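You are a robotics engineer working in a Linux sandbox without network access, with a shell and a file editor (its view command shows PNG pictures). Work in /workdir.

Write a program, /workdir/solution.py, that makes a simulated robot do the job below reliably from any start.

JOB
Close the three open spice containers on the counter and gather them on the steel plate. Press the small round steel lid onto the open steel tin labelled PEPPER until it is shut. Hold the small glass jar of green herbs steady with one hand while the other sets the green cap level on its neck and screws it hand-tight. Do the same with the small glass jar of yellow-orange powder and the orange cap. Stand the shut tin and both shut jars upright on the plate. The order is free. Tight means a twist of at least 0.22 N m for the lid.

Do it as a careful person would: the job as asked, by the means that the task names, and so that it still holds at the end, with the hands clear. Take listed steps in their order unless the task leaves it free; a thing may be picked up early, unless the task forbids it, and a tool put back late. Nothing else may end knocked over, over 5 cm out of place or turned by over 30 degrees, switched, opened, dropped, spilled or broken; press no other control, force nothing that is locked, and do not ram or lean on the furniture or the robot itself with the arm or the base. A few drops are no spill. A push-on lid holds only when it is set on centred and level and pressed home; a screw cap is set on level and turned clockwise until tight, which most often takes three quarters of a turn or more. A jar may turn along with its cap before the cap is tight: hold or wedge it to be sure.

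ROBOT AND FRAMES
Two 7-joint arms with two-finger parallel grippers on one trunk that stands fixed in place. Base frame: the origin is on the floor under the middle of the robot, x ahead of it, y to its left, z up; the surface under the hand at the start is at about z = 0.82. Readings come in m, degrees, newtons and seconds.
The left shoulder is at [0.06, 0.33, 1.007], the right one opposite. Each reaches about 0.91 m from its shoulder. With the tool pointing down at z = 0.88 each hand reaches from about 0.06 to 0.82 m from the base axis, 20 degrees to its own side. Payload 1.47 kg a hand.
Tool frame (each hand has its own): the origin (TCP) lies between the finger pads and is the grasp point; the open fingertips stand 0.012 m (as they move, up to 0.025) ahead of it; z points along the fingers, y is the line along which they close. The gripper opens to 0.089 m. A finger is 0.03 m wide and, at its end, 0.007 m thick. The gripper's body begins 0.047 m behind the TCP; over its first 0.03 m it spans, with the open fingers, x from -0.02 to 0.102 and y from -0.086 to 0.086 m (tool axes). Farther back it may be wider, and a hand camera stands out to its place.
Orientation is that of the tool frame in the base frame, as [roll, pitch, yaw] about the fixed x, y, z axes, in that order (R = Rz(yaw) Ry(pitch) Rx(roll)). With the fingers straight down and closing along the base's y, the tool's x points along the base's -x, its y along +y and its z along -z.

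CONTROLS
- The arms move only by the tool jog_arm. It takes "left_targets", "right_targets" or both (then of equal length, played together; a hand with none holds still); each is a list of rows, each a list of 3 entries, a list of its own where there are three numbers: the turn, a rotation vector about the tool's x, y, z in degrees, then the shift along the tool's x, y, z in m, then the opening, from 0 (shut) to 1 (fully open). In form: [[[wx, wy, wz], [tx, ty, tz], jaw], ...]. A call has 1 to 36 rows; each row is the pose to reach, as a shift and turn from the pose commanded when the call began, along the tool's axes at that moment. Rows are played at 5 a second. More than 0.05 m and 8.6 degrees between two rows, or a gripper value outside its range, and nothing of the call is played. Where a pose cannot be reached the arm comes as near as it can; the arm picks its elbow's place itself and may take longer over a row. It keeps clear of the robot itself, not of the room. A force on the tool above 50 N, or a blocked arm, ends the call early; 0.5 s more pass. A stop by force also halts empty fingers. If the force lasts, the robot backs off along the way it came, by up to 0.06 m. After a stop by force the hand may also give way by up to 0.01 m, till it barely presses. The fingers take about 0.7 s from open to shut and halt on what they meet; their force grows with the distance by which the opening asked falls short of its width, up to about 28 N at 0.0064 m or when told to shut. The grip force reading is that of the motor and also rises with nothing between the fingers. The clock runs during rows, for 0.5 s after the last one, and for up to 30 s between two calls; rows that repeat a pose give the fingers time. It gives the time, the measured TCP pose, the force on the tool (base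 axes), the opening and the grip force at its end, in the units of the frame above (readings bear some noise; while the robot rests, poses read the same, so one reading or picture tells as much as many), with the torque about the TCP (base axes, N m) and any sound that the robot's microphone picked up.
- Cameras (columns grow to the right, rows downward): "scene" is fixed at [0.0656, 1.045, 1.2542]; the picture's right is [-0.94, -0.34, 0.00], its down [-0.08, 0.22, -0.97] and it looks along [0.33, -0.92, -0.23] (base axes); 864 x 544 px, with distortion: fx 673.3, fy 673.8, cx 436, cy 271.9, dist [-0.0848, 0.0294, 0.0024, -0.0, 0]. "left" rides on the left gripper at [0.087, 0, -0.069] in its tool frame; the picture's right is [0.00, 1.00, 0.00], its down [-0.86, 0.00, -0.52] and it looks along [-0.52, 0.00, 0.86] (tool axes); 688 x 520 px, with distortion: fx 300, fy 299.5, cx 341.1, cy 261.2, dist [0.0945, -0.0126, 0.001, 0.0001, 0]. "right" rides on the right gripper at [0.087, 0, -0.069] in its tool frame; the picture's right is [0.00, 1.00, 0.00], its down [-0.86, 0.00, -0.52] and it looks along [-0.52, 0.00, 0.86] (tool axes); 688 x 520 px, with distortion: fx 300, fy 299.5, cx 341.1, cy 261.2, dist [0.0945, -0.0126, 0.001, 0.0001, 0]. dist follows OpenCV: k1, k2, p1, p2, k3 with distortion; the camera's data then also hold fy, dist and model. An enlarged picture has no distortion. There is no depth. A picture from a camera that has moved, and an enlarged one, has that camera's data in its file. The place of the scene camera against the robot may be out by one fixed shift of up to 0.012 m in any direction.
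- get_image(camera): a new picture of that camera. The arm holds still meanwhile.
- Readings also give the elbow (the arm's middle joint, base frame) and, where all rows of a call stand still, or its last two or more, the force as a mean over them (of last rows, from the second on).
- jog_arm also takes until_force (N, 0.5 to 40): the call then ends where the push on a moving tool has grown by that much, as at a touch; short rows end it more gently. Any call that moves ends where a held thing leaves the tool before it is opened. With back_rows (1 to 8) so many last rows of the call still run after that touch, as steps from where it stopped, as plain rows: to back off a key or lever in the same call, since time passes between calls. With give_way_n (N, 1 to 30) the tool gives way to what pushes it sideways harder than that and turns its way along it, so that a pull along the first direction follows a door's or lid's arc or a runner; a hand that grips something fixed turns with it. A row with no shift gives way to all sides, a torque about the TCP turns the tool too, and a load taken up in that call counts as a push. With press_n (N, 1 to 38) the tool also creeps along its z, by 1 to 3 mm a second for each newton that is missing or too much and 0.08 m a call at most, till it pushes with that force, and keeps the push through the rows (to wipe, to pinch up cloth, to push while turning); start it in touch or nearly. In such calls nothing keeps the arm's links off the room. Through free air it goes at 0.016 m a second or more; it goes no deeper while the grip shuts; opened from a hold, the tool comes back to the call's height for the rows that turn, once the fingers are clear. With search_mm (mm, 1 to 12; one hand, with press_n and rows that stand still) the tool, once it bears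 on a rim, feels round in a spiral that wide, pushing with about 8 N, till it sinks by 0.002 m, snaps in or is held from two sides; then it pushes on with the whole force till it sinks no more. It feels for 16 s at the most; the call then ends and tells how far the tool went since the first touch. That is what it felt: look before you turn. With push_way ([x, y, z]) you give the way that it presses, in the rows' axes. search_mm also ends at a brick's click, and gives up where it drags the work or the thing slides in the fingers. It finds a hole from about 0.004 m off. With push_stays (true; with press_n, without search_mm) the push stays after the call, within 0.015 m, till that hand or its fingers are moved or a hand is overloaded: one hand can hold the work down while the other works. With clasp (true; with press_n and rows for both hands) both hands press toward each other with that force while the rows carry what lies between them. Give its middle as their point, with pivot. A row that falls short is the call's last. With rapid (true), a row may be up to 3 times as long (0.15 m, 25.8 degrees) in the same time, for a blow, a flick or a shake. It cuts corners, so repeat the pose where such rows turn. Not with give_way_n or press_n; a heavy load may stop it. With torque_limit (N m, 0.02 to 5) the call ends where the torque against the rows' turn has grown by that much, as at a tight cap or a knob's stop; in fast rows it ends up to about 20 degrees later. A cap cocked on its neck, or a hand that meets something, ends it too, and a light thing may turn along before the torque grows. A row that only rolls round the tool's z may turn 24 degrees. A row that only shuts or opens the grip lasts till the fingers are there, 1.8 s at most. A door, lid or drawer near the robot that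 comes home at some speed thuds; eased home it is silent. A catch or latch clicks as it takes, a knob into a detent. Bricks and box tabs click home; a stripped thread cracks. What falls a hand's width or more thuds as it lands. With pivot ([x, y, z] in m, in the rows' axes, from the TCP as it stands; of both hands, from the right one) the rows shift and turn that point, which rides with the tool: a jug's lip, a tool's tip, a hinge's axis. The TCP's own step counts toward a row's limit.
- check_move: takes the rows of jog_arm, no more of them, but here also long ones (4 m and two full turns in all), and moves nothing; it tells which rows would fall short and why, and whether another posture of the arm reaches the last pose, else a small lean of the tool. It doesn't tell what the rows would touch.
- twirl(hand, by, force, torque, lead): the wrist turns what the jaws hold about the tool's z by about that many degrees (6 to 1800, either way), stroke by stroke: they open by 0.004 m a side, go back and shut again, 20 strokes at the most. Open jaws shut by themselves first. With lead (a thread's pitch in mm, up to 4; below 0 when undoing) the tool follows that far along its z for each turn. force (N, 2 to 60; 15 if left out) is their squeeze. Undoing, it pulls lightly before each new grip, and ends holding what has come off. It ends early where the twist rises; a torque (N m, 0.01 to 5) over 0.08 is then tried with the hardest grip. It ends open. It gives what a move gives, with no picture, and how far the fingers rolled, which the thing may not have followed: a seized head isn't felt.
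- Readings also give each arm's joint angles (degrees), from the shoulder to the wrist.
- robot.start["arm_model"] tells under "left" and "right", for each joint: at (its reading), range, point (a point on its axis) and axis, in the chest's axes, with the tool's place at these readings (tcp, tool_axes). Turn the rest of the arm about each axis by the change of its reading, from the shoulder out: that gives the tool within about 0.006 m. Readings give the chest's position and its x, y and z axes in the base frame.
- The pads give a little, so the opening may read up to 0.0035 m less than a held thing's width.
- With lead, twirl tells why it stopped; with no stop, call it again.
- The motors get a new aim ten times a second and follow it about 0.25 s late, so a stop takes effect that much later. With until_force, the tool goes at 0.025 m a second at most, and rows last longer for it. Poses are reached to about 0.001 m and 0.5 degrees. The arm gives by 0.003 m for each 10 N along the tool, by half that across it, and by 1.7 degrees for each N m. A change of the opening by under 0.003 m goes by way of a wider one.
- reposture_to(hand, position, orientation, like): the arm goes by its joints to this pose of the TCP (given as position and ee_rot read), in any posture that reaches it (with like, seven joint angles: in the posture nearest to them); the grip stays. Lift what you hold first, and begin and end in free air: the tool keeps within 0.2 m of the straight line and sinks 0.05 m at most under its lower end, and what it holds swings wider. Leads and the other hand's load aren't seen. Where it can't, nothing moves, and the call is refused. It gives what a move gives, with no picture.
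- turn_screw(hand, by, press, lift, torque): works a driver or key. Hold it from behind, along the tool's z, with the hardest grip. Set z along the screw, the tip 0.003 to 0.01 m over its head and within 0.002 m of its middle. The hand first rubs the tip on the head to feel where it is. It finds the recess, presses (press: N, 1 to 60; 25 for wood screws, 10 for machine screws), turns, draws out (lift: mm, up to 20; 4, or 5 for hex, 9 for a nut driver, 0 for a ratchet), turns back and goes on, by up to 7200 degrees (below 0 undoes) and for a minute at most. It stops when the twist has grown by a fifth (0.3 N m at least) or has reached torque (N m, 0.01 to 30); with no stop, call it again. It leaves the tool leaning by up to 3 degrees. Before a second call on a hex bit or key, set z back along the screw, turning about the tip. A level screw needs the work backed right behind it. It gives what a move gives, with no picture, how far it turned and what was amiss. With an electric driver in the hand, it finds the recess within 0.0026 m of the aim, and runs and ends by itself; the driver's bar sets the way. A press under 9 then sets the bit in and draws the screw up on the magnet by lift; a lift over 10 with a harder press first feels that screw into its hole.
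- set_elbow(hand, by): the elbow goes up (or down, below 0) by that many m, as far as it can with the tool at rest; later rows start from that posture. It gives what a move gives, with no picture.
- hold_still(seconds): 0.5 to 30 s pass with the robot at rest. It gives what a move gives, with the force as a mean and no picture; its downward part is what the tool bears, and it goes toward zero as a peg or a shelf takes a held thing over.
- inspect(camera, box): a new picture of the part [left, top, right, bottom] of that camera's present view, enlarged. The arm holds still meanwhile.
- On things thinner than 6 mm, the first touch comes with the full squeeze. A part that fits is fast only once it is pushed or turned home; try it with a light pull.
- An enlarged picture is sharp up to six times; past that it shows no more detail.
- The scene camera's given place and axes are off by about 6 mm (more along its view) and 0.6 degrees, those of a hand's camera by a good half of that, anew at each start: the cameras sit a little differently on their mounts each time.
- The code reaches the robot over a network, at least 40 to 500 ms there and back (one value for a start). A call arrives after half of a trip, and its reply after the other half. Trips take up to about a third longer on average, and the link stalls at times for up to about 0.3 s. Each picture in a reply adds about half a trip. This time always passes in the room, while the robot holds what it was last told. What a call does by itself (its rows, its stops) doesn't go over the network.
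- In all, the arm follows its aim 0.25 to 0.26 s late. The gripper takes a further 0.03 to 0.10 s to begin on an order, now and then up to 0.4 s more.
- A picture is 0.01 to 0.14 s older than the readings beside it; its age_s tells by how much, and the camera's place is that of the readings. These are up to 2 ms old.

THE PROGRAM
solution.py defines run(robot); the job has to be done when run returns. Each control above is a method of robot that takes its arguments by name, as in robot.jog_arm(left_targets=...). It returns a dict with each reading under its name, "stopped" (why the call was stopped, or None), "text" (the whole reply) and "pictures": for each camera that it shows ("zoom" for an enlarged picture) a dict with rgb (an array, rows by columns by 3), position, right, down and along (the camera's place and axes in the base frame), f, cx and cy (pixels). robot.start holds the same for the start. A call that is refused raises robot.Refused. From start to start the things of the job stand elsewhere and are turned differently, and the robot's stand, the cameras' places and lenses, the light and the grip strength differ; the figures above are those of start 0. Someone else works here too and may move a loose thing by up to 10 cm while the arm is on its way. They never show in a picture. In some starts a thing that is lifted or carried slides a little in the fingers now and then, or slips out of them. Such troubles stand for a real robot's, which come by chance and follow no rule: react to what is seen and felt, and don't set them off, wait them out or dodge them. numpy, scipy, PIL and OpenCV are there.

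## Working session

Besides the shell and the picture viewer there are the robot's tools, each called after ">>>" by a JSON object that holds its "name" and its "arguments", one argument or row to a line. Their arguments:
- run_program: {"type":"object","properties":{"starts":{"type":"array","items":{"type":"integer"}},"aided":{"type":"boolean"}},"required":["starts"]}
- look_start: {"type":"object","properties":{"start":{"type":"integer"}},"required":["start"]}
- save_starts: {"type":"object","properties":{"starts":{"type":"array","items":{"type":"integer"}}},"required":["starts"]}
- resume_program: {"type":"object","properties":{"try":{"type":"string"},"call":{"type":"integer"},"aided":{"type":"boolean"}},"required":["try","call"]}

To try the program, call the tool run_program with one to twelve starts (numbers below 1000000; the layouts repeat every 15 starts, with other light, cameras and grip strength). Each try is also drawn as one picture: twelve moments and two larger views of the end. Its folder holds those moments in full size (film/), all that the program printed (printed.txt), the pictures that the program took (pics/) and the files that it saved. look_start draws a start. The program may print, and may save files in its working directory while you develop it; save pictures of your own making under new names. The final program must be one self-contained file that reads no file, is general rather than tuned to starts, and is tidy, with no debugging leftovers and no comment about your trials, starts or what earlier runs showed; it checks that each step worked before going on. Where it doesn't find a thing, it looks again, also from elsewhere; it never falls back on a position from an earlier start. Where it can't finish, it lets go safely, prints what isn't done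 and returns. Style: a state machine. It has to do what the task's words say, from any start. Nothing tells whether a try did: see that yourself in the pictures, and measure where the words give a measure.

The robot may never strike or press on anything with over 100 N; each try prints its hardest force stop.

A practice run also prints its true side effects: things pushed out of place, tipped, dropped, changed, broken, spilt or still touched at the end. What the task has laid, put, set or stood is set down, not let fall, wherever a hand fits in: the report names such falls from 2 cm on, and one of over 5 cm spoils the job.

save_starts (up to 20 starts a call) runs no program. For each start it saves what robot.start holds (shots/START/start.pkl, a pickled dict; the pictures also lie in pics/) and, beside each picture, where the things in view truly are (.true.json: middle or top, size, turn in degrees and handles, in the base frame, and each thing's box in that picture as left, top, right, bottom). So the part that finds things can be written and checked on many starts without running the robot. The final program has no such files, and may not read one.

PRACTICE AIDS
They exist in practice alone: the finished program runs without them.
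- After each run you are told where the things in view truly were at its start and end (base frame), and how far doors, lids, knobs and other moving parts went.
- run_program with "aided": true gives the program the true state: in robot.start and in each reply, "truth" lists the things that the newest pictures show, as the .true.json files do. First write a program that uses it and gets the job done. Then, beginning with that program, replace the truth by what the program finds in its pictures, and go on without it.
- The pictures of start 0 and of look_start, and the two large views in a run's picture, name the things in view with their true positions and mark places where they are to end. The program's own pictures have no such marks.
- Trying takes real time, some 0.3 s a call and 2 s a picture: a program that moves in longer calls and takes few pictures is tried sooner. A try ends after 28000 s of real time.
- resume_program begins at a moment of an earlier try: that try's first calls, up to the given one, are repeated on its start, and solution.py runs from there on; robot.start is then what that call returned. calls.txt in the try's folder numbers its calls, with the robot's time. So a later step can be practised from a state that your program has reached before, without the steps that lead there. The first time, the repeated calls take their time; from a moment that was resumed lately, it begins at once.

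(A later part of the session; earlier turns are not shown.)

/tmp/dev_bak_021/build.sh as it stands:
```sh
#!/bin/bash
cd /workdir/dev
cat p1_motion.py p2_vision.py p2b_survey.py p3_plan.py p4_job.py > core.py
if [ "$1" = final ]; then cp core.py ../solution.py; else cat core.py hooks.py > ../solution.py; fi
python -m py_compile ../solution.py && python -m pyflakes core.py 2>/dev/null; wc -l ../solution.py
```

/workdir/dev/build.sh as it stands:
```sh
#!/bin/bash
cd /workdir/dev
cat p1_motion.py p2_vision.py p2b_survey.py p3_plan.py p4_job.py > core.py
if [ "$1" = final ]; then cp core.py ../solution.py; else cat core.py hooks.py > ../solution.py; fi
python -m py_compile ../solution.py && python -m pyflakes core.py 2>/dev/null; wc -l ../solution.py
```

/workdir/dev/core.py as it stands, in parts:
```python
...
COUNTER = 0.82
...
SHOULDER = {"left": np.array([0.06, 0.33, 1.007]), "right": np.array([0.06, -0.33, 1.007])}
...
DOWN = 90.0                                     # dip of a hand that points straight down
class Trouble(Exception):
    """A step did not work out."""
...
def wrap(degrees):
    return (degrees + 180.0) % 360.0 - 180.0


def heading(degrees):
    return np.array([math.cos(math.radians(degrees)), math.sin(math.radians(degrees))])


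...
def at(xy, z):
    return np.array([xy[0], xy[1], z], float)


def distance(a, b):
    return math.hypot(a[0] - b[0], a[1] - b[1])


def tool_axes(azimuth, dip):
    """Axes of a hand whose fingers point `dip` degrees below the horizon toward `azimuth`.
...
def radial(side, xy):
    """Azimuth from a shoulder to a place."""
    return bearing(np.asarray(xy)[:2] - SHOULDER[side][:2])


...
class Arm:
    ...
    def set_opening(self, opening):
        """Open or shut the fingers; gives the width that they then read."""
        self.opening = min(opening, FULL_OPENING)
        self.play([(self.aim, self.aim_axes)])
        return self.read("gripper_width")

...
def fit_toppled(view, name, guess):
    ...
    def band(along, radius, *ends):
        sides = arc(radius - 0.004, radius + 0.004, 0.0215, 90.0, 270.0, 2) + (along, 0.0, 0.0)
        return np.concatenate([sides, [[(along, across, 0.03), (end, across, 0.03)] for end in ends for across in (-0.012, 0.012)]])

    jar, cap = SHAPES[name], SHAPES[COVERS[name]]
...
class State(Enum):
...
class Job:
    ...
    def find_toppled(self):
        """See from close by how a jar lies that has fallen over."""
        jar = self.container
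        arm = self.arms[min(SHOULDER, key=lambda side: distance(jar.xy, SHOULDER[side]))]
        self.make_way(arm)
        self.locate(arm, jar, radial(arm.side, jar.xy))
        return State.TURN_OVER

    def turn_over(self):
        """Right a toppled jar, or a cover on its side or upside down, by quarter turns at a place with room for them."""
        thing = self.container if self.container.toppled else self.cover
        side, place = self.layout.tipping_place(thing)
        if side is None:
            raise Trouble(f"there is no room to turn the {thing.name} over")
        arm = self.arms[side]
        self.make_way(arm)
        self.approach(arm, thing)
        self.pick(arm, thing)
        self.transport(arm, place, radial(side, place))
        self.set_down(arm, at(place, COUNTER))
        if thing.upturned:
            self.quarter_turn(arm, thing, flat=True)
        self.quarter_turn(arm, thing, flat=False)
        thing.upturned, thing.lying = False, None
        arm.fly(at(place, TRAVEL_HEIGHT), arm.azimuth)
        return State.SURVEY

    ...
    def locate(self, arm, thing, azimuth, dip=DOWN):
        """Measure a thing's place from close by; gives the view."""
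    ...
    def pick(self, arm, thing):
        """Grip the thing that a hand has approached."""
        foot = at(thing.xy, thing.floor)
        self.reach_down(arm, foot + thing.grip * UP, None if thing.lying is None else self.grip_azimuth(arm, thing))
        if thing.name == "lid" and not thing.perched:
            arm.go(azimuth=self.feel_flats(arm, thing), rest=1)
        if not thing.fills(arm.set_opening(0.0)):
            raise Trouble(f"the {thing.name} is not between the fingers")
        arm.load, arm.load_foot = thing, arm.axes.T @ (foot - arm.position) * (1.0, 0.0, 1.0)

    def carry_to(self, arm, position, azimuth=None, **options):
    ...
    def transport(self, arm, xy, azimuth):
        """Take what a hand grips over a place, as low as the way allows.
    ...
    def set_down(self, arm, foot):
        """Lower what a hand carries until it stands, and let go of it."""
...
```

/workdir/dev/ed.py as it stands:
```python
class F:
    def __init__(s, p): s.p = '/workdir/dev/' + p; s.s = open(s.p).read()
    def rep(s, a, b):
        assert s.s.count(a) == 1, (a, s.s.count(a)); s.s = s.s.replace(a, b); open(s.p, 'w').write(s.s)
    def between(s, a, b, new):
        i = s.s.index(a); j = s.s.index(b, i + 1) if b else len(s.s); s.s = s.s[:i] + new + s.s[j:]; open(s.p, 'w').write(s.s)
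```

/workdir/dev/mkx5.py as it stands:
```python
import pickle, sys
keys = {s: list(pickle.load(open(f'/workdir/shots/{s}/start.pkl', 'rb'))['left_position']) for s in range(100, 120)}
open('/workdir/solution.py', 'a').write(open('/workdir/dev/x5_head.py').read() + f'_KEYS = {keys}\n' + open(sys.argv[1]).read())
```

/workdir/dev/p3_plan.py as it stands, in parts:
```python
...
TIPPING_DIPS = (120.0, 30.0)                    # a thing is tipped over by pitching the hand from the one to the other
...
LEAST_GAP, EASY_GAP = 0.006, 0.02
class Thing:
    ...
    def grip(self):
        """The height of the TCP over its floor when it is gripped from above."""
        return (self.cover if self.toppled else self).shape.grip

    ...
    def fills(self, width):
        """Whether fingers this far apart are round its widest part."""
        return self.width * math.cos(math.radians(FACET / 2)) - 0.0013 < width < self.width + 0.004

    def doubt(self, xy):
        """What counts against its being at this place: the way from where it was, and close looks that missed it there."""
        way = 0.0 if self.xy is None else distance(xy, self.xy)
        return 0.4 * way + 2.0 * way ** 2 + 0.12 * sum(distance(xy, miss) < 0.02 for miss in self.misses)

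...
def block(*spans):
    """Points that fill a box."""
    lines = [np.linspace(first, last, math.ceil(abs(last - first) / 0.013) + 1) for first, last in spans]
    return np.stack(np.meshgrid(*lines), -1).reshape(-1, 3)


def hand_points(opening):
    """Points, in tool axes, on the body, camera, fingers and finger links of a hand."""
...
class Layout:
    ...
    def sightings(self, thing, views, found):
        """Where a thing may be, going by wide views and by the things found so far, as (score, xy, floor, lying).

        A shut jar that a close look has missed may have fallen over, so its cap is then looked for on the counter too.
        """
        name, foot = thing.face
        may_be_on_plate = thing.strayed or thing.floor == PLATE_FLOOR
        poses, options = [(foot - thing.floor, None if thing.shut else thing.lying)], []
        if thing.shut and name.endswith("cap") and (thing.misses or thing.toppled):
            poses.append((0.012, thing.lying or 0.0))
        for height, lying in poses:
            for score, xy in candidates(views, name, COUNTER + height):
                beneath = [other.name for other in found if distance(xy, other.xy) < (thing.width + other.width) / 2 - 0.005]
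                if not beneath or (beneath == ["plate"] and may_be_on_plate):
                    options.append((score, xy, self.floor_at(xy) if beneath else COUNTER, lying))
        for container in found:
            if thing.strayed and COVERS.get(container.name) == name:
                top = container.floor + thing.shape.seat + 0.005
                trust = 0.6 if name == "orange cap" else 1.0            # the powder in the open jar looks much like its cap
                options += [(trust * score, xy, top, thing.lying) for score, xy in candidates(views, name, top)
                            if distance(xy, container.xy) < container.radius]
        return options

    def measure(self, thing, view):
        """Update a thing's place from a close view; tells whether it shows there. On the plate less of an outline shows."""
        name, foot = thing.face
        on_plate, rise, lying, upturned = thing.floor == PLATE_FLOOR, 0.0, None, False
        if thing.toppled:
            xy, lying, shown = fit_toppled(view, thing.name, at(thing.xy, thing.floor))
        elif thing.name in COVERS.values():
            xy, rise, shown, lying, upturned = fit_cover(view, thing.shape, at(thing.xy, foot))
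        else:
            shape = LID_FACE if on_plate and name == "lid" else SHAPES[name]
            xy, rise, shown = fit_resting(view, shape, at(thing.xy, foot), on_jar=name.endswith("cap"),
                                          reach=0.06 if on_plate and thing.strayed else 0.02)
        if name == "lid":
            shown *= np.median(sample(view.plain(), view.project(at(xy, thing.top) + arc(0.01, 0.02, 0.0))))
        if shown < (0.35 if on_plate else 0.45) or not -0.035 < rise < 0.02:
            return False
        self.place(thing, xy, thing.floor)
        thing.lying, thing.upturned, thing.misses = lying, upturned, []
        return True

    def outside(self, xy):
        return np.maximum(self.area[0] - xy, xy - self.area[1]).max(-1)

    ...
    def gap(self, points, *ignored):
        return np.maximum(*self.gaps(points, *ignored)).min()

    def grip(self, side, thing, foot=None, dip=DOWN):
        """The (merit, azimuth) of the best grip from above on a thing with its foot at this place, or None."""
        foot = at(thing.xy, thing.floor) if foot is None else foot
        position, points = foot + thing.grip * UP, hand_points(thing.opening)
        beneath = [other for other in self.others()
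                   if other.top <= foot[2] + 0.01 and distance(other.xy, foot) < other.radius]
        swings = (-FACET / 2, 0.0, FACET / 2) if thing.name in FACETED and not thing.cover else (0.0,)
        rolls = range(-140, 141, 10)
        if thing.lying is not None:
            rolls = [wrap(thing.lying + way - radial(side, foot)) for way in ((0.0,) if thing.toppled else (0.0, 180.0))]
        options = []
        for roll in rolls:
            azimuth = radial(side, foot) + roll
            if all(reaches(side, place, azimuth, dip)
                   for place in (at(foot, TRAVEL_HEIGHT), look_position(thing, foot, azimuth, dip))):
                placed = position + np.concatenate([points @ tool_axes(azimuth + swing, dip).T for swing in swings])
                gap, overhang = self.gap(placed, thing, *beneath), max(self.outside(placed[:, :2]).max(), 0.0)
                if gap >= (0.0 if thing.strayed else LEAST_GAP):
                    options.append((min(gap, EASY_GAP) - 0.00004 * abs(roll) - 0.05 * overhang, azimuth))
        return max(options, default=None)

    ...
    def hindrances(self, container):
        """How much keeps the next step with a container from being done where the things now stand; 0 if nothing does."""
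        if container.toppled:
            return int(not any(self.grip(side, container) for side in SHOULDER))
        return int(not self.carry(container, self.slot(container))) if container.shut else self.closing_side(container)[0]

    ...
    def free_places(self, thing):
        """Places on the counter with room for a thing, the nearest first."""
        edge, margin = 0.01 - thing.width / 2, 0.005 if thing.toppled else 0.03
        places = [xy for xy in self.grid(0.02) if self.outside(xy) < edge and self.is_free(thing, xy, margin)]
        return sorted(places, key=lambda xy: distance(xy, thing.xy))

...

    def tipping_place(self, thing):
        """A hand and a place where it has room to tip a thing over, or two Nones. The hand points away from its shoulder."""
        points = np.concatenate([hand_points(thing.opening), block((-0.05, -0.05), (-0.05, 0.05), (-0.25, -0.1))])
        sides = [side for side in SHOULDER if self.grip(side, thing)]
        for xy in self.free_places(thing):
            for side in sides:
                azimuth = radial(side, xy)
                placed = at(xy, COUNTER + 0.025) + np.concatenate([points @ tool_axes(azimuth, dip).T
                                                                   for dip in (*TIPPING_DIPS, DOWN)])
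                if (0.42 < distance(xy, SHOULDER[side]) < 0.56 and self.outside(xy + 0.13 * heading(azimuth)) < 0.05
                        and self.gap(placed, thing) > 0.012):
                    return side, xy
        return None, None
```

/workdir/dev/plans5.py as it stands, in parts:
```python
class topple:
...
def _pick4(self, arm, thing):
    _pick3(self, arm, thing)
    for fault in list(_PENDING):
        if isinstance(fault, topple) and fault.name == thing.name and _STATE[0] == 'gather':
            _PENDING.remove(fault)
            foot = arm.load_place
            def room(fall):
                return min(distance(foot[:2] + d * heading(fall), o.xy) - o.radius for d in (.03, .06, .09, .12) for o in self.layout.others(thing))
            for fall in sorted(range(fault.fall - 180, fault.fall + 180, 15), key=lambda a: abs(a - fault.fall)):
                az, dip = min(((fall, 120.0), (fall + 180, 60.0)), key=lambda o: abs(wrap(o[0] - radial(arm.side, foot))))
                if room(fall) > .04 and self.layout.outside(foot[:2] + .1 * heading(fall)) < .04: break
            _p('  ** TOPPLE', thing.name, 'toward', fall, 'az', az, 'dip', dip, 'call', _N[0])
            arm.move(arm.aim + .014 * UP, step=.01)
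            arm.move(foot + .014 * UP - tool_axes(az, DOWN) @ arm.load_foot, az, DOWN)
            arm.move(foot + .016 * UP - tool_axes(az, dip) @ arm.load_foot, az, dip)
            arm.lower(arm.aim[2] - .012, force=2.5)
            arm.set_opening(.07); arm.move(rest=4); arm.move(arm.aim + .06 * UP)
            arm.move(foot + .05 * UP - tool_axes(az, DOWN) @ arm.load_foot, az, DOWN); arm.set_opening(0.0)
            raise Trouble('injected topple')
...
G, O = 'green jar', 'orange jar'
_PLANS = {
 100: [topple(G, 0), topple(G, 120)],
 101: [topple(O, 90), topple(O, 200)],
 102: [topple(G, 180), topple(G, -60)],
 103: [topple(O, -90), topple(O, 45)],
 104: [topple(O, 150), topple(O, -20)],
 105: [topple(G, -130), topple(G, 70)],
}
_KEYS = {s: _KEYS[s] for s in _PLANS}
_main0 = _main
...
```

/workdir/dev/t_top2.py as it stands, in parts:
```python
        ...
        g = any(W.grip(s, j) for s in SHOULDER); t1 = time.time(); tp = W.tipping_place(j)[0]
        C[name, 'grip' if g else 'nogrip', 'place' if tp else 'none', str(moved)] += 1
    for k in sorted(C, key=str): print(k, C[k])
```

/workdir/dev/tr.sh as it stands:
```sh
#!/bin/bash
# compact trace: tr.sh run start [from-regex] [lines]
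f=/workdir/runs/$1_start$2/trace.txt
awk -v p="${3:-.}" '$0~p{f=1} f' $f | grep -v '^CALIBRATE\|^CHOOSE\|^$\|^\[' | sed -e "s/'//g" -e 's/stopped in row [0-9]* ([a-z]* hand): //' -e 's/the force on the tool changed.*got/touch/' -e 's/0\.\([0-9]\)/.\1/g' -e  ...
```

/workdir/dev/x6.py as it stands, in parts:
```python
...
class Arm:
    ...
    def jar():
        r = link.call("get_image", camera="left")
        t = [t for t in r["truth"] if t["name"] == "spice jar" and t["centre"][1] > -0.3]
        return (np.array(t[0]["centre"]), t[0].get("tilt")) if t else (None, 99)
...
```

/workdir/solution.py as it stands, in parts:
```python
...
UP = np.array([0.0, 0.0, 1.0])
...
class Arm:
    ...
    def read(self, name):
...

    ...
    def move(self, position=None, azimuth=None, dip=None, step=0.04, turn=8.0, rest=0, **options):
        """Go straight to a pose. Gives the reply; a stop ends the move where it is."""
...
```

```bash
cd /workdir/dev; cat > /tmp/e.py <<'EOF'
import sys; sys.path.insert(0, '/workdir/dev')
from ed import F
f = F('p3_plan.py')
f.rep('''        rolls = range(-140, 141, 10)
        if thing.lying is not None:
            rolls = [wrap(thing.lying + way - radial(side, foot)) for way in ((0.0,) if thing.toppled else (0.0, 180.0))]
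''', '''        rolls = range(-140, 141, 10) if thing.lying is None else wrap(thing.lying - radial(side, foot) + np.array([0, 180]))
''')
f.rep('''                    options.append((min(gap, EASY_GAP) - 0.00004 * abs(roll) - 0.05 * overhang, azimuth))
''', '''                    cost = 0.00004 * abs(roll) + 0.05 * overhang + 0.05 * thing.faces_away(azimuth)
                    options.append((min(gap, EASY_GAP) - cost, azimuth))
''')
f.rep('''    def doubt(self, xy):
''', '''    def faces_away(self, azimuth):
        """Whether it is a toppled jar that a hand with this azimuth would tip onto its cap."""
        return self.toppled and abs(wrap(azimuth - self.lying)) > 90.0

    def doubt(self, xy):
''')
f.rep('''        poses, options = [(foot - thing.floor, None if thing.shut else thing.lying)], []
        if thing.shut and name.endswith("cap") and (thing.misses or thing.toppled):
            poses.append((0.012, thing.lying or 0.0))
        for height, lying in poses:
''', '''        poses, options = [(foot - thing.floor, None), (0.012, thing.lying or 0.0)], []
        in_doubt = thing.shut and thing.misses and name.endswith("cap")
        for height, lying in poses if in_doubt else [poses[thing.lying is not None]]:
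''')
f.rep('''        if shown < (0.35 if on_plate else 0.45) or''', '''        if shown < (0.35 if on_plate or thing.toppled else 0.45) or''')
f.between('''    def tipping_place(self, thing):''', None, '''    def tipping_place(self, thing):
        """A hand and a place where it has room to tip a thing over, or two Nones. The hand points away from its shoulder."""
        points = np.concatenate([hand_points(thing.opening), block((-0.05, -0.05), (-0.05, 0.05), (-0.25, -0.1))])
        grips = sorted(((*grip, side) for side in SHOULDER if (grip := self.grip(side, thing))), reverse=True)
        for _, first, side in grips:
            poses = [(0.0, dip) for dip in (*TIPPING_DIPS, DOWN)] + [(90.0, DOWN), (-90.0, DOWN)] * thing.faces_away(first)
            for xy in self.free_places(thing):
                azimuth = radial(side, xy)
                placed = np.concatenate([points @ tool_axes(azimuth + roll, dip).T for roll, dip in poses])
                if (0.42 < distance(xy, SHOULDER[side]) < 0.56 and self.outside(xy + 0.13 * heading(azimuth)) < 0.05
                        and self.gap(at(xy, COUNTER + 0.025) + placed, thing) > 0.012):
                    return side, xy
        return None, None
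''')
f = F('p4_job.py')
f.rep('''        self.locate(arm, jar, radial(arm.side, jar.xy))
        return State.TURN_OVER
''', '''        self.locate(arm, jar, radial(arm.side, jar.xy))
        return State.MAKE_ROOM if self.layout.hindrances(jar) else State.TURN_OVER
''')
f.rep('''        """Right a toppled jar, or a cover on its side or upside down, by quarter turns at a place with room for them."""
''', '''        """Right a toppled jar, or a cover on its side or upside down, by quarter turns at a place with room for them.

        A jar that can only be gripped the wrong way round is first laid crosswise, for another grip.
        """
''')
f.rep('''        self.transport(arm, place, radial(side, place))
        self.set_down(arm, at(place, COUNTER))
        if thing.upturned:
''', '''        crosswise = thing.faces_away(arm.azimuth)
        self.transport(arm, place, radial(side, place) + 90.0 * crosswise)
        self.set_down(arm, at(place, COUNTER))
        if crosswise:
            thing.setbacks += 1
            return State.CHOOSE
        if thing.upturned:
''')
f.rep('''        if not thing.fills(arm.set_opening(0.0)):
            raise Trouble(f"the {thing.name} is not between the fingers")
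        arm.load, arm.load_foot''', '''        if not thing.fills(arm.set_opening(0.0)):
            thing.misses.append(thing.xy)
            raise Trouble(f"the {thing.name} is not between the fingers")
        arm.load, arm.load_foot''')
f = F('p2_vision.py')
f.rep('''        return np.concatenate([sides, [[(along, across, 0.03), (end, across, 0.03)] for end in ends for across in (-0.012, 0.012)]])
''', '''        lengthwise = [[(along, across, 0.03), (end, across, 0.03)] for end in ends for across in (-0.012, 0.012)]
        return np.concatenate([sides, lengthwise])
''')
EOF
python /tmp/e.py; ./build.sh final; awk 'length>126' core.py; python --version
sed -i "s/C\[name, 'grip' if g else 'nogrip', 'place' if tp else 'none', str(moved)\] += 1/C[name, 'grip' if g else 'nogrip', 'place' if tp else 'none', str(moved), bool(tp and j.faces_away(W.grip(tp, j)[1]))] += 1/" t_top2.py; python t_top2.py; python t_top2.py 90
```

```text
1566 ../solution.py
Python 3.13.15
[('left', None, 124), ('right', None, 48)] 154 (None, None) (array([ 0.412, -0.391]), array([0.689, 0.221]))Traceback (most recent call last):
  File "/workdir/dev/t_top2.py", line 16, in <module>
    print([(s, W.grip(s, j), round(wrap(az - radial(s, xy)))) for s in SHOULDER], len(W.free_places(j)), W.tipping_place(j), W.area)
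                                                                                                         ~~~~~~~~~~~~~~~^^^
  File "<string>", line 937, in tipping_place
TypeError: can't multiply sequence by non-int of type 'numpy.bool'
Traceback (most recent call last):
  File "/workdir/dev/t_top2.py", line 34, in <module>
    g = any(W.grip(s, j) for s in SHOULDER); t1 = time.time(); tp = W.tipping_place(j)[0]
                                                                    ~~~~~~~~~~~~~~~^^^
  File "<string>", line 937, in tipping_place
TypeError: can't multiply sequence by non-int of type 'numpy.bool'
```

```bash
cd /workdir/dev; cat > /tmp/e.py <<'EOF'
import sys; sys.path.insert(0, '/workdir/dev')
from ed import F
f = F('p3_plan.py')
f.rep('''            poses = [(0.0, dip) for dip in (*TIPPING_DIPS, DOWN)] + [(90.0, DOWN), (-90.0, DOWN)] * thing.faces_away(first)
''', '''            poses = [(0.0, dip) for dip in (*TIPPING_DIPS, DOWN)]
            if thing.faces_away(first):
                poses += [(90.0, DOWN), (-90.0, DOWN)]
''')
f = F('p4_job.py')
f.rep('''radial(side, place) + 90.0 * crosswise)''', '''radial(side, place) + (90.0 if crosswise else 0.0))''')
EOF
python /tmp/e.py; ./build.sh final; awk 'length>126' core.py; python t_top2.py; python t_top2.py 90
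```

```text
1568 ../solution.py
[('left', None, 124), ('right', None, 48)] 154 (None, None) (array([ 0.412, -0.391]), array([0.689, 0.221]))
[('left', (np.float64(-0.03606765993114354), np.float64(-72.00000000000007)), 158), ('right', (np.float64(0.011939651363974367), np.float64(107.99999999999999)), 72)] 43 ('right', array([ 0.45 , -0.119])) (array([ 0.43 , -0.139]), array([0.639, 0.32 ]))
('green jar', 'grip', 'place', 'None', False) 363
('green jar', 'grip', 'place', 'None', True) 33
('green jar', 'grip', 'place', 'green jar', False) 5
('green jar', 'nogrip', 'none', 'None', False) 49
('orange jar', 'grip', 'place', 'None', False) 373
('orange jar', 'grip', 'place', 'None', True) 50
('orange jar', 'grip', 'place', 'orange jar', False) 1
('orange jar', 'nogrip', 'none', 'None', False) 16
time 2.3047215938568115
```

```bash
cd /workdir/dev; python - <<'EOF'
s = open('plans5.py').read()
s = s.replace("(fall + 180, 60.0)", "(fall + 180, 52.0)").replace("foot + .016 * UP", "foot + .018 * UP").replace("heading(fall)) < .04", "heading(fall)) < .09").replace("room(fall) > .04", "room(fall) > .03")
s = s.replace("arm.move(foot + .05 * UP - tool_axes(az, DOWN) @ arm.load_foot, az, DOWN)", "arm.move(foot + .07 * UP - tool_axes(az, DOWN) @ arm.load_foot, az, DOWN)")
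i, j = s.index("_PLANS = {"), s.index("_KEYS = {s:")
s = s[:i] + '''_PLANS = {
 100: [topple(O, 180), topple(O, -150)],
 101: [topple(O, 90), topple(O, 200)],
 103: [topple(G, 170), topple(G, -100)],
 104: [topple(O, 190), topple(O, 100)],
 106: [topple(G, -160), topple(G, 150)],
 107: [topple(O, -170), topple(O, 20)],
}
''' + s[j:]
open('plans5.py', 'w').write(s)
EOF
./build.sh; python mkx5.py plans5.py; python -m py_compile ../solution.py
```

```text
1664 ../solution.py
```

>>> {"name": "run_program", "arguments": {
  "starts": [100,101,103,104,106,107],
  "aided": true
}}

```text
start 100: the program ran to its end; ended at 653 s after 418 calls; force stops 0; side effects: none; picture: runs/035_start100/film.png
truly, at the start (base frame, m): pepper tin middle [0.511, 0.119, 0.857], turned 79.0 degrees; steel dinner plate middle [0.69, 0.09, 0.83], turned -90.0 degrees; spice jar middle [0.541, -0.068, 0.87], turned 32.0 degrees; spice jar middle [0.444, -0.314, 0.87], turned -70.0 degrees; lid middle [0.55, 0.03, 0.829], turned -90.0 degrees; pepper tin lid middle [0.5, 0.27, 0.827], turned -90.0 degrees; lid middle [0.58, -0.17, 0.829], turned -90.0 degrees
truly, at the end (base frame, m): pepper tin middle [0.511, 0.119, 0.857], turned 79.0 degrees; steel dinner plate middle [0.69, 0.09, 0.83], turned -90.0 degrees; spice jar middle [0.585, -0.057, 0.87], turned 36.0 degrees; spice jar middle [0.727, 0.057, 0.874], turned 60.0 degrees; ginger root middle [0.51, -0.54, 0.834], turned -10.0 degrees; onion middle [0.58, -0.48, 0.859], turned -90.0 degrees; pepper tin lid middle [0.5, 0.27, 0.827], turned -90.0 degrees
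truly, parts that move: right burner knob turns from 0 (shut) to 180 (open) degrees: 0 at the start, 0 to 0 on the way, 0 at the end; lighter button slides from 0 (shut) to 14 (open) mm: -0 at the start, -0 to -0 on the way, -0 at the end; left burner knob turns from 0 (shut) to 180 (open) degrees: 0 at the start, 0 to 0 on the way, 0 at the end; right store cupboard door turns from 0 (shut) to 108 (open) degrees: 0 at the start, 0 to 0 on the way, 0 at the end; kitchen scale tare button slides from 0 (shut) to 2 (open) mm: -0 at the start, -0 to -0 on the way, -0 at the end; gas cock turns from 0 (shut) to 90 (open) degrees: 90 at the start, 90 to 90 on the way, 90 at the end
GATHER: injected topple
GATHER: the orange jar is not where it was seen
GATHER: injected topple
GATHER: the orange jar is not where it was seen
TURN_OVER: the right hand was stopped in row 19 (right hand): the force on the tool changed by as much as was asked; the commanded pose now lies on the row's line, as far along as the tool got
Not done: the tin is not shut.
Not done: the tin is not on the plate.
Not done: the green jar is not shut.
Not done: the green jar is not on the plate.
troubles 5

start 101: the program ran to its end; ended at 733 s after 396 calls; force stops 0; side effects: spice jar tipped; picture: runs/035_start101/film.png
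truly, at the start (base frame, m): pepper tin middle [0.475, -0.13, 0.857], turned -151.0 degrees; steel dinner plate middle [0.69, 0.04, 0.83], turned -90.0 degrees; spice jar middle [0.413, 0.065, 0.87], turned -9.0 degrees; spice jar middle [0.514, -0.391, 0.87], turned -147.0 degrees; pepper tin lid middle [0.5, 0.22, 0.827], turned -90.0 degrees; lid middle [0.55, -0.02, 0.829], turned -90.0 degrees; lid middle [0.58, -0.22, 0.829], turned -90.0 degrees
truly, at the end (base frame, m): pepper tin middle [0.475, -0.13, 0.857], turned -151.0 degrees; steel dinner plate middle [0.69, 0.04, 0.83], turned -90.0 degrees; spice jar middle [0.413, 0.065, 0.87], turned -9.0 degrees; spice jar middle [0.425, 0.205, 0.842], turned 14.0 degrees; ginger root middle [0.51, -0.59, 0.834], turned -10.0 degrees; onion middle [0.58, -0.53, 0.859], turned -90.0 degrees; lid middle [0.414, 0.249, 0.842], turned 14.0 degrees; garlic bulb middle [0.61, -0.6, 0.846], turned -50.0 degrees; pepper tin lid middle [0.5, 0.22, 0.827], turned -90.0 degrees
truly, parts that move: right burner knob turns from 0 (shut) to 180 (open) degrees: 0 at the start, 0 to 0 on the way, 0 at the end; lighter button slides from 0 (shut) to 14 (open) mm: -0 at the start, -0 to -0 on the way, -0 at the end; kitchen scale tare button slides from 0 (shut) to 2 (open) mm: -0 at the start, -0 to -0 on the way, -0 at the end; left store cupboard door turns from 0 (shut) to 108 (open) degrees: 0 at the start, 0 to 0 on the way, 0 at the end
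GATHER: injected topple
GATHER: the orange jar is not where it was seen
MAKE_ROOM: there is no room to work on the orange jar
MAKE_ROOM: there is no room to work on the orange jar
MAKE_ROOM: there is no room to work on the orange jar
MAKE_ROOM: there is no room to work on the orange jar
MAKE_ROOM: there is no room to work on the orange jar
MAKE_ROOM: there is no room to work on the orange jar
MAKE_ROOM: there is no room to work on the orange jar
MAKE_ROOM: there is no room to work on the orange jar
MAKE_ROOM: there is no room to work on the orange jar
Not done: the tin is not shut.
Not done: the tin is not on the plate.
Not done: the green jar is not shut.
Not done: the green jar is not on the plate.
Not done: the orange jar is not on the plate.
troubles 11

start 103: the program ran to its end; ended at 829 s after 463 calls; force stops 0; side effects: spice jar tipped; picture: runs/035_start103/film.png
truly, at the start (base frame, m): pepper tin middle [0.582, 0.083, 0.857], turned -34.0 degrees; steel dinner plate middle [0.638, 0.274, 0.83], turned 1.0 degrees; spice jar middle [0.379, 0.101, 0.87], turned 21.0 degrees; spice jar middle [0.353, -0.188, 0.87], turned -176.0 degrees; lid middle [0.53, -0.12, 0.829], turned -90.0 degrees; pepper tin lid middle [0.45, 0.32, 0.827], turned -90.0 degrees; lid middle [0.5, 0.08, 0.829], turned -90.0 degrees
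truly, at the end (base frame, m): pepper tin middle [0.582, 0.083, 0.857], turned -34.0 degrees; steel dinner plate middle [0.638, 0.274, 0.83], turned 1.0 degrees; spice jar middle [0.353, -0.188, 0.87], turned -176.0 degrees; ginger root middle [0.46, -0.49, 0.834], turned -10.0 degrees; onion middle [0.53, -0.43, 0.859], turned -90.0 degrees; garlic bulb middle [0.56, -0.5, 0.846], turned -50.0 degrees; pepper tin lid middle [0.45, 0.32, 0.827], turned -90.0 degrees; kitchen scale tare button middle [0.644, -0.625, 0.839], slid to -0.0 (shut 0.0, open 0.002); dish cloth middle [0.501, -0.771, 0.821], its own corners [[0.325, -0.635, 0.821], [0.365, -0.936, 0.821], [0.667, -0.902, 0.821], [0.627, -0.602, 0.821]], 100% lying open
truly, parts that move: right burner knob turns from 0 (shut) to 180 (open) degrees: 0 at the start, 0 to 0 on the way, 0 at the end; kitchen scale tare button slides from 0 (shut) to 2 (open) mm: -0 at the start, -0 to -0 on the way, -0 at the end; lighter button slides from 0 (shut) to 14 (open) mm: -0 at the start, -0 to -0 on the way, -0 at the end; left burner knob turns from 0 (shut) to 180 (open) degrees: 0 at the start, 0 to 0 on the way, 0 at the end
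GATHER: injected topple
GATHER: the green jar is not where it was seen
CHOOSE: cannot see the green jar
CHOOSE: cannot see the green jar
CHOOSE: cannot see the green jar
CHOOSE: cannot see the green jar
CHOOSE: cannot see the green jar
CHOOSE: cannot see the green jar
CHOOSE: cannot see the green jar
CHOOSE: cannot see the green jar
CHOOSE: cannot see the green jar
Not done: the tin is not shut.
Not done: the tin is not on the plate.
Not done: the green jar is not on the plate.
Not done: the orange jar is not shut.
Not done: the orange jar is not on the plate.
troubles 11

start 104: the program ran to its end; ended at 768 s after 488 calls; force stops 0; side effects: none; picture: runs/035_start104/film.png
truly, at the start (base frame, m): pepper tin middle [0.559, 0.31, 0.857], turned -81.0 degrees; steel dinner plate middle [0.64, 0.14, 0.83], turned -90.0 degrees; spice jar middle [0.433, 0.01, 0.87], turned -103.0 degrees; spice jar middle [0.43, -0.139, 0.87], turned -36.0 degrees; pepper tin lid middle [0.45, 0.32, 0.827], turned -90.0 degrees; lid middle [0.5, 0.08, 0.829], turned -90.0 degrees; lid middle [0.53, -0.12, 0.829], turned -90.0 degrees; right burner knob middle [0.766, 0.159, 0.873], turned to 0.0 degrees (shut 0.0, open 180.0); onion middle [0.53, -0.43, 0.859], turned -90.0 degrees
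truly, at the end (base frame, m): pepper tin middle [0.559, 0.31, 0.857], turned -81.0 degrees; steel dinner plate middle [0.64, 0.14, 0.83], turned -90.0 degrees; spice jar middle [0.545, 0.006, 0.87], turned -98.0 degrees; spice jar middle [0.678, 0.106, 0.874], turned -11.0 degrees; ginger root middle [0.46, -0.49, 0.834], turned -10.0 degrees; onion middle [0.53, -0.43, 0.859], turned -90.0 degrees; garlic bulb middle [0.56, -0.5, 0.846], turned -50.0 degrees; pepper tin lid middle [0.45, 0.32, 0.827], turned -90.0 degrees; kitchen scale tare button middle [0.644, -0.625, 0.839], slid to -0.0 (shut 0.0, open 0.002); dish cloth middle [0.501, -0.771, 0.821], its own corners [[0.325, -0.635, 0.821], [0.365, -0.936, 0.821], [0.667, -0.902, 0.821], [0.627, -0.602, 0.821]], 100% lying open
truly, parts that move: right burner knob turns from 0 (shut) to 180 (open) degrees: 0 at the start, 0 to 0 on the way, 0 at the end; kitchen scale tare button slides from 0 (shut) to 2 (open) mm: -0 at the start, -0 to -0 on the way, -0 at the end; lighter button slides from 0 (shut) to 14 (open) mm: -0 at the start, -0 to -0 on the way, -0 at the end; left burner knob turns from 0 (shut) to 180 (open) degrees: 0 at the start, 0 to 0 on the way, 0 at the end; left store cupboard door turns from 0 (shut) to 108 (open) degrees: 0 at the start, 0 to 0 on the way, 0 at the end; right store cupboard door turns from 0 (shut) to 108 (open) degrees: 0 at the start, 0 to 0 on the way, 0 at the end
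MAKE_ROOM: the green jar has slid down in the fingers
GATHER: injected topple
GATHER: the orange jar is not where it was seen
TURN_OVER: the orange jar has slipped
TURN_OVER: the orange jar is not between the fingers
GATHER: injected topple
GATHER: the orange jar is not where it was seen
Not done: the tin is not shut.
Not done: the tin is not on the plate.
Not done: the green jar is not shut.
Not done: the green jar is not on the plate.
troubles 7

start 106: the program ran to its end; ended at 900 s after 497 calls; force stops 0; side effects: spice jar tipped; picture: runs/035_start106/film.png
truly, at the start (base frame, m): pepper tin middle [0.359, 0.135, 0.857], turned 24.0 degrees; steel dinner plate middle [0.59, 0.14, 0.83], turned -90.0 degrees; spice jar middle [0.356, -0.032, 0.87], turned 46.0 degrees; spice jar middle [0.415, -0.275, 0.87], turned 123.0 degrees; lid middle [0.48, -0.12, 0.829], turned -90.0 degrees; lid middle [0.45, 0.08, 0.829], turned -90.0 degrees; pepper tin lid middle [0.4, 0.32, 0.827], turned -90.0 degrees; onion middle [0.48, -0.43, 0.859], turned -90.0 degrees; milk pan middle [0.7, -0.24, 0.869], turned -110.0 degrees; right burner knob middle [0.716, 0.159, 0.873], turned to 0.0 degrees (shut 0.0, open 180.0)
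truly, at the end (base frame, m): pepper tin middle [0.359, 0.135, 0.857], turned 24.0 degrees; steel dinner plate middle [0.59, 0.14, 0.83], turned -90.0 degrees; spice jar middle [0.318, -0.177, 0.842], turned 111.0 degrees; spice jar middle [0.415, -0.275, 0.87], turned 123.0 degrees; ginger root middle [0.41, -0.49, 0.834], turned -10.0 degrees; onion middle [0.48, -0.43, 0.859], turned -90.0 degrees; garlic bulb middle [0.51, -0.5, 0.846], turned -50.0 degrees; pepper tin lid middle [0.4, 0.32, 0.827], turned -90.0 degrees; kitchen scale tare button middle [0.594, -0.625, 0.839], slid to -0.0 (shut 0.0, open 0.002); dish cloth middle [0.451, -0.771, 0.821], its own corners [[0.275, -0.635, 0.821], [0.315, -0.936, 0.821], [0.617, -0.902, 0.821], [0.577, -0.602, 0.821]], 100% lying open; lid middle [0.277, -0.193, 0.842], turned -69.0 degrees
truly, parts that move: right burner knob turns from 0 (shut) to 180 (open) degrees: 0 at the start, 0 to 0 on the way, 0 at the end; lighter button slides from 0 (shut) to 14 (open) mm: -0 at the start, -0 to -0 on the way, -0 at the end; kitchen scale tare button slides from 0 (shut) to 2 (open) mm: -0 at the start, -0 to -0 on the way, -0 at the end; left burner knob turns from 0 (shut) to 180 (open) degrees: 0 at the start, 0 to 0 on the way, 0 at the end
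GATHER: injected topple
GATHER: the green jar is not where it was seen
FIND_TOPPLED: the green jar is not where it was seen
CHOOSE: cannot see the green jar
CHOOSE: cannot see the green jar
CHOOSE: cannot see the green jar
CHOOSE: cannot see the green jar
CHOOSE: cannot see the green jar
CHOOSE: cannot see the green jar
CHOOSE: cannot see the green jar
CHOOSE: cannot see the green jar
Not done: the tin is not shut.
Not done: the tin is not on the plate.
Not done: the green jar is not on the plate.
Not done: the orange jar is not shut.
Not done: the orange jar is not on the plate.
troubles 11

start 107: the program ran to its end; ended at 434 s after 175 calls; force stops 0; side effects: none; picture: runs/035_start107/film.png
truly, at the start (base frame, m): pepper tin middle [0.395, 0.005, 0.857], turned -39.0 degrees; steel dinner plate middle [0.64, 0.04, 0.83], turned -90.0 degrees; spice jar middle [0.445, -0.12, 0.87], turned -48.0 degrees; spice jar middle [0.386, -0.498, 0.87], turned -177.0 degrees; lid middle [0.5, -0.02, 0.829], turned -90.0 degrees; pepper tin lid middle [0.45, 0.22, 0.827], turned -90.0 degrees; lid middle [0.53, -0.22, 0.829], turned -90.0 degrees; onion middle [0.53, -0.53, 0.859], turned -90.0 degrees; ginger root middle [0.46, -0.59, 0.834], turned -10.0 degrees
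truly, at the end (base frame, m): pepper tin middle [0.395, 0.005, 0.857], turned -39.0 degrees; steel dinner plate middle [0.64, 0.04, 0.83], turned -90.0 degrees; spice jar middle [0.445, -0.12, 0.87], turned -48.0 degrees; spice jar middle [0.386, -0.498, 0.87], turned -177.0 degrees; onion middle [0.53, -0.53, 0.859], turned -90.0 degrees; ginger root middle [0.46, -0.59, 0.834], turned -10.0 degrees; garlic bulb middle [0.56, -0.6, 0.846], turned -50.0 degrees; pepper tin lid middle [0.45, 0.22, 0.827], turned -90.0 degrees
truly, parts that move: right burner knob turns from 0 (shut) to 180 (open) degrees: 0 at the start, 0 to 0 on the way, 0 at the end; left burner knob turns from 0 (shut) to 180 (open) degrees: 0 at the start, 0 to 0 on the way, 0 at the end
MAKE_ROOM: there is no room to work on the orange jar
MAKE_ROOM: there is no room to work on the orange jar
MAKE_ROOM: there is no room to work on the orange jar
MAKE_ROOM: there is no room to work on the orange jar
MAKE_ROOM: there is no room to work on the orange jar
MAKE_ROOM: there is no room to work on the orange jar
MAKE_ROOM: there is no room to work on the orange jar
MAKE_ROOM: there is no room to work on the orange jar
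MAKE_ROOM: there is no room to work on the orange jar
MAKE_ROOM: there is no room to work on the orange jar
MAKE_ROOM: there is no room to work on the orange jar
Not done: the tin is not shut.
Not done: the tin is not on the plate.
Not done: the green jar is not shut.
Not done: the green jar is not on the plate.
Not done: the orange jar is not shut.
Not done: the orange jar is not on the plate.
troubles 11
```

```bash
cd /workdir/dev; G='topple\|measure.*jar\|TROUBLE\|^TURN\|^FIND\|call .* touch\|way '; for s in 100 104; do echo == $s; ./tr.sh 035 $s 'TOPPLE' 200 170 | grep -i "$G" | grep -v identify; done
```

```text
== 100
  ** TOPPLE o jar toward 150 az 330 dip 52.0 call 143
     call 147 l [.4214, -.2884, .8915] F [.5, .3, -.4] w .0419 touch 
  TROUBLE injected topple call 152 {left: ([.4438, -.3098, .9655], .0), right: ([.3602, -.4997, 1.1497], .0888)}
   measure call 172 l o jar/o cap xy [ .3936 -.2446] moved 2.0 rise -41.3 shown .36 REJECTED  ERR [-2.4  34.4] z .842 tilt 90 yaw -136.0
  TROUBLE the o jar is not where it was seen call 172 {left: ([.3593, -.1596, 1.0282], .0608), right: ([.3597, -.5, 1.1498], .0888)}
FIND_TOPPLED call 184 t 28.0 o jar
   measure call 188 r o jar/o cap xy [ .4143 -.2783] moved 42.4 rise .0 shown .71 [136, True] ERR [.3 .7] z .842 tilt 90 yaw -136.0
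   measure call 190 r o jar/o cap xy [ .4113 -.2783] moved 3.0 rise .0 shown .80 [136, True] ERR [-2.7  .7] z .842 tilt 90 yaw -136.0
TURN_OVER call 190 t 292.7 o jar
   measure call 193 r o jar/o cap xy [ .4173 -.2783] moved 6.0 rise .0 shown .49 [132, True] ERR [3.3 .7] z .842 tilt 90 yaw -136.0
   way o jar r dip 90 az 132>7 lifts 0 0 (.0s)
     call 203 r [.4861, -.2757, .8465] F [.6, -.4, -1.0] w .0412 touch 
     call 211 r [.4734, -.276, .8857] F [.5, .1, 1.0] w .0419 touch 
   measure call 229 l o jar/o cap xy [ .4848 -.2736] moved 3.6 rise -1.4 shown .68  ERR [-1.2  .4] z .87 tilt 0 yaw 173.0
  ** TOPPLE o jar toward -150 az 30 dip 52.0 call 239
     call 243 l [.4519, -.2603, .8922] F [-.2, .5, -.6] w .0417 touch 
  TROUBLE injected topple call 248 {left: ([.484, -.262, .9634], .0001), right: ([.3599, -.5001, 1.1499], .0888)}
   measure call 270 l o jar/o cap xy [ .3977 -.2345] moved 22.7 rise .3 shown .37 REJECTED  ERR [-35.3  22.5] z .842 tilt 90 yaw -95.0
  TROUBLE the o jar is not where it was seen call 270 {left: ([.3633, -.1573, 1.0264], .0608), right: ([.3598, -.5, 1.1498], .0888)}
FIND_TOPPLED call 282 t 433.5 o jar
   measure call 286 r o jar/o cap xy [ .3995 -.2531] moved 18.2 rise .0 shown .48 [140, True] ERR [-33.5   3.9] z .842 tilt 90 yaw -95.0
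   measure call 288 r o jar/o cap xy [ .4265 -.2561] moved 27.2 rise .0 shown .72 [172, True] ERR [-6.5  .9] z .842 tilt 90 yaw -95.0
   measure call 290 r o jar/o cap xy [ .4325 -.2561] moved 6.0 rise .0 shown .88 [176, True] ERR [-.5  .9] z .842 tilt 90 yaw -95.0
TURN_OVER call 290 t 446.9 o jar
   measure call 293 r o jar/o cap xy [ .4295 -.2561] moved 3.0 rise .0 shown .89 [172, True] ERR [-3.5  .9] z .842 tilt 90 yaw -95.0
   way o jar r dip 90 az -8>106 lifts 0 0 (.0s)
     call 303 r [.4666, -.2153, .8477] F [.1, -.7, -.2] w .0417 touch 
FIND_TOPPLED call 304 t 47.7 o jar
   measure call 307 r o jar/o cap xy [ .4728 -.2099] moved 8.5 rise .0 shown .63 [-76, True] ERR [.8 .1] z .842 tilt 90 yaw 16.0
TURN_OVER call 307 t 475.6 o jar
   measure call 310 r o jar/o cap xy [ .4818 -.2129] moved 9.5 rise .0 shown .55 [-96, True] ERR [ 9.8 -2.9] z .842 tilt 90 yaw 16.0
     call 313 r [.483, -.2126, .8779] F [-1.5, -1.1, 1.7] w .0613 touch 
  TROUBLE the right hand was touch call 313 {left: ([.3598, .5, 1.1501], .0888), right: ([.483, -.2126, .8779], .0613)}
FIND_TOPPLED call 326 t 502.2 o jar
   measure call 332 r o jar/o cap xy [ .4728 -.2189] moved 39.5 rise .0 shown .55 [-84, True] ERR [ 6.8 -6.9] z .842 tilt 90 yaw 16.0
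   measure call 334 r o jar/o cap xy [ .4728 -.2129] moved 6.0 rise .0 shown .62 [-84, True] ERR [ 6.8 -.9] z .842 tilt 90 yaw 16.0
TURN_OVER call 334 t 516.0 o jar
   measure call 337 r o jar/o cap xy [ .4728 -.2189] moved 6.0 rise .0 shown .55 [-88, True] ERR [ 6.8 -6.9] z .842 tilt 90 yaw 16.0
   way o jar r dip 90 az -88>16 lifts 0 (.0s)
     call 351 r [.4652, -.2165, .8475] F [-.4, -.5, 1.0] w .0412 touch 
     call 359 r [.4528, -.2206, .8972] F [-.5, -.4, .5] w .0414 touch 
   measure call 376 l o jar/o cap xy [ .4646 -.2188] moved 3.0 rise -2.0 shown .91  ERR [-1.4 -1.8] z .87 tilt 0 yaw 31.0
   way o jar l dip 68 az -53>-22 lifts 0 0 29 29 15 15 0 0 39 39 39 39 (.1s)
     call 403 l [.7269, .0572, .8965] F [-.3, .3, 1.2] w .0424 touch 
   measure call 416 l o jar/o cap xy [.7252 .0574] moved .9 rise -5.8 shown .98  ERR [-1.8  .4] z .874 tilt 0 yaw 6.0
END t 653.0 calls 418 troubles 5 {left: array([-5.81435489e-03,  8.59128408e-05,  4.94017933e-03]), right: array([-.00038843,  .00121701,  .00181719])}
== 104
  ** TOPPLE o jar toward 205 az 385 dip 52.0 call 176
     call 180 l [.3902, -.1598, .8872] F [.1, -.7, .5] w .0428 touch 
  TROUBLE injected topple call 185 {left: ([.4301, -.1402, .9629], .0), right: ([.3596, -.5002, 1.15], .0888)}
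   measure call 225 l o jar/o cap xy [ .4412 -.1422] moved 11.1 rise 16.0 shown .27 REJECTED  ERR [64.2 27.8] z .842 tilt 90 yaw -62.0
  TROUBLE the o jar is not where it was seen call 225 {left: ([.3813, -.1096, 1.0585], .0609), right: ([.3598, -.5, 1.1498], .0888)}
FIND_TOPPLED call 237 t 377.6 o jar
   measure call 241 r o jar/o cap xy [ .325  -.1922] moved 15.3 rise .0 shown .48 [20, True] ERR [-52.  -22.2] z .842 tilt 90 yaw -62.0
   measure call 243 r o jar/o cap xy [ .328  -.1922] moved 3.0 rise .0 shown .48 [20, True] ERR [-49.  -22.2] z .842 tilt 90 yaw -62.0
TURN_OVER call 243 t 389.7 o jar
   measure call 246 r o jar/o cap xy [ .328  -.1952] moved 3.0 rise .0 shown .49 [20, True] ERR [-49.  -25.2] z .842 tilt 90 yaw -62.0
   way o jar r dip 90 az 20>29 lifts 0 0 0 (.0s)
  TROUBLE the o jar has slipped call 254 {left: ([.3603, .4999, 1.1502], .0888), right: ([.3678, -.1694, .8639], .0396)}
     call 258 r [.3682, -.1694, .8626] F [.0, .2, .6] w .0396 touch 
FIND_TOPPLED call 269 t 423.2 o jar
   measure call 273 r o jar/o cap xy [ .3648 -.1795] moved 6.7 rise .0 shown .50 [24, True] ERR [-48.2 -19.5] z .842 tilt 90 yaw -64.0
TURN_OVER call 273 t 431.4 o jar
   measure call 276 r o jar/o cap xy [ .3618 -.1825] moved 4.2 rise .0 shown .54 [24, True] ERR [-51.2 -22.5] z .842 tilt 90 yaw -64.0
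  TROUBLE the o jar is not between the fingers call 280 {left: ([.36, .4999, 1.1503], .0888), right: ([.3623, -.1814, .8462], .0387)}
FIND_TOPPLED call 293 t 458.1 o jar
   measure call 297 r o jar/o cap xy [ .4103 -.1592] moved 36.6 rise .0 shown .79 [-156, True] ERR [-2.7 -.2] z .842 tilt 90 yaw -66.0
   measure call 299 r o jar/o cap xy [ .4103 -.1562] moved 3.0 rise .0 shown .76 [-156, True] ERR [-2.7  2.8] z .842 tilt 90 yaw -66.0
TURN_OVER call 299 t 468.2 o jar
   measure call 306 l o jar/o cap xy [ .4133 -.1592] moved 4.2 rise .0 shown .79 [-156, True] ERR [ .3 -.2] z .842 tilt 90 yaw -66.0
   way o jar l dip 90 az 204>314 lifts 0 0 (.0s)
     call 318 l [.4451, -.0755, .848] F [.1, -.2, -1.2] w .0428 touch 
     call 326 l [.4358, -.0663, .886] F [-.9, .5, -.1] w .0419 touch 
   measure call 347 l o jar/o cap xy [ .4445 -.0759] moved 2.9 rise -4.0 shown 1.00  ERR [-.5  .1] z .87 tilt 0 yaw 89.0
  ** TOPPLE o jar toward 100 az 280 dip 52.0 call 351
     call 355 l [.4368, -.0326, .887] F [-.1, .1, -.2] w .0411 touch 
  TROUBLE injected topple call 360 {left: ([.4443, -.0768, .9635], .0), right: ([.3601, -.5002, 1.1504], .0885)}
   measure call 384 l o jar/o cap xy [.4433 .0039] moved 15.8 rise -2.6 shown .41 REJECTED  ERR [ 4.3 19.9] z .842 tilt 90 yaw 11.0
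  TROUBLE the o jar is not where it was seen call 384 {left: ([.4022, .0252, 1.0585], .0609), right: ([.3598, -.5002, 1.1498], .0885)}
FIND_TOPPLED call 396 t 612.5 o jar
   measure call 400 l o jar/o cap xy [ .4375 -.0183] moved 45.4 rise .0 shown .53 [100, True] ERR [-1.5 -2.3] z .842 tilt 90 yaw 11.0
   measure call 402 l o jar/o cap xy [ .4375 -.0153] moved 3.0 rise .0 shown .73 [104, True] ERR [-1.5  .7] z .842 tilt 90 yaw 11.0
TURN_OVER call 402 t 624.9 o jar
   measure call 408 r o jar/o cap xy [ .4375 -.0183] moved 3.0 rise .0 shown .57 [100, True] ERR [-1.5 -2.3] z .842 tilt 90 yaw 11.0
   way o jar r dip 90 az 100>30 lifts 0 34 34 (.0s)
     call 420 r [.4645, -.0945, .8463] F [.2, .4, -1.1] w .0424 touch 
   measure call 445 l o jar/o cap xy [ .4646 -.0956] moved 4.4 rise -3.5 shown 1.00  ERR [-.4  .4] z .87 tilt 0 yaw 15.0
   way o jar l dip 90 az -37>-60 lifts 0 21 21 0 0 0 0 21 39 39 39 (.0s)
     call 473 l [.6778, .1064, .8985] F [.0, .1, -.3] w .0417 touch 
   measure call 486 l o jar/o cap xy [.676  .1072] moved 6.6 rise -5.3 shown .73  ERR [-2.   1.2] z .874 tilt 0 yaw -11.0
END t 767.5 calls 488 troubles 7 {left: array([-.00276131, -.00721972, -.00026032]), right: array([-.00057845, -.00120661,  .00279528])}
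```

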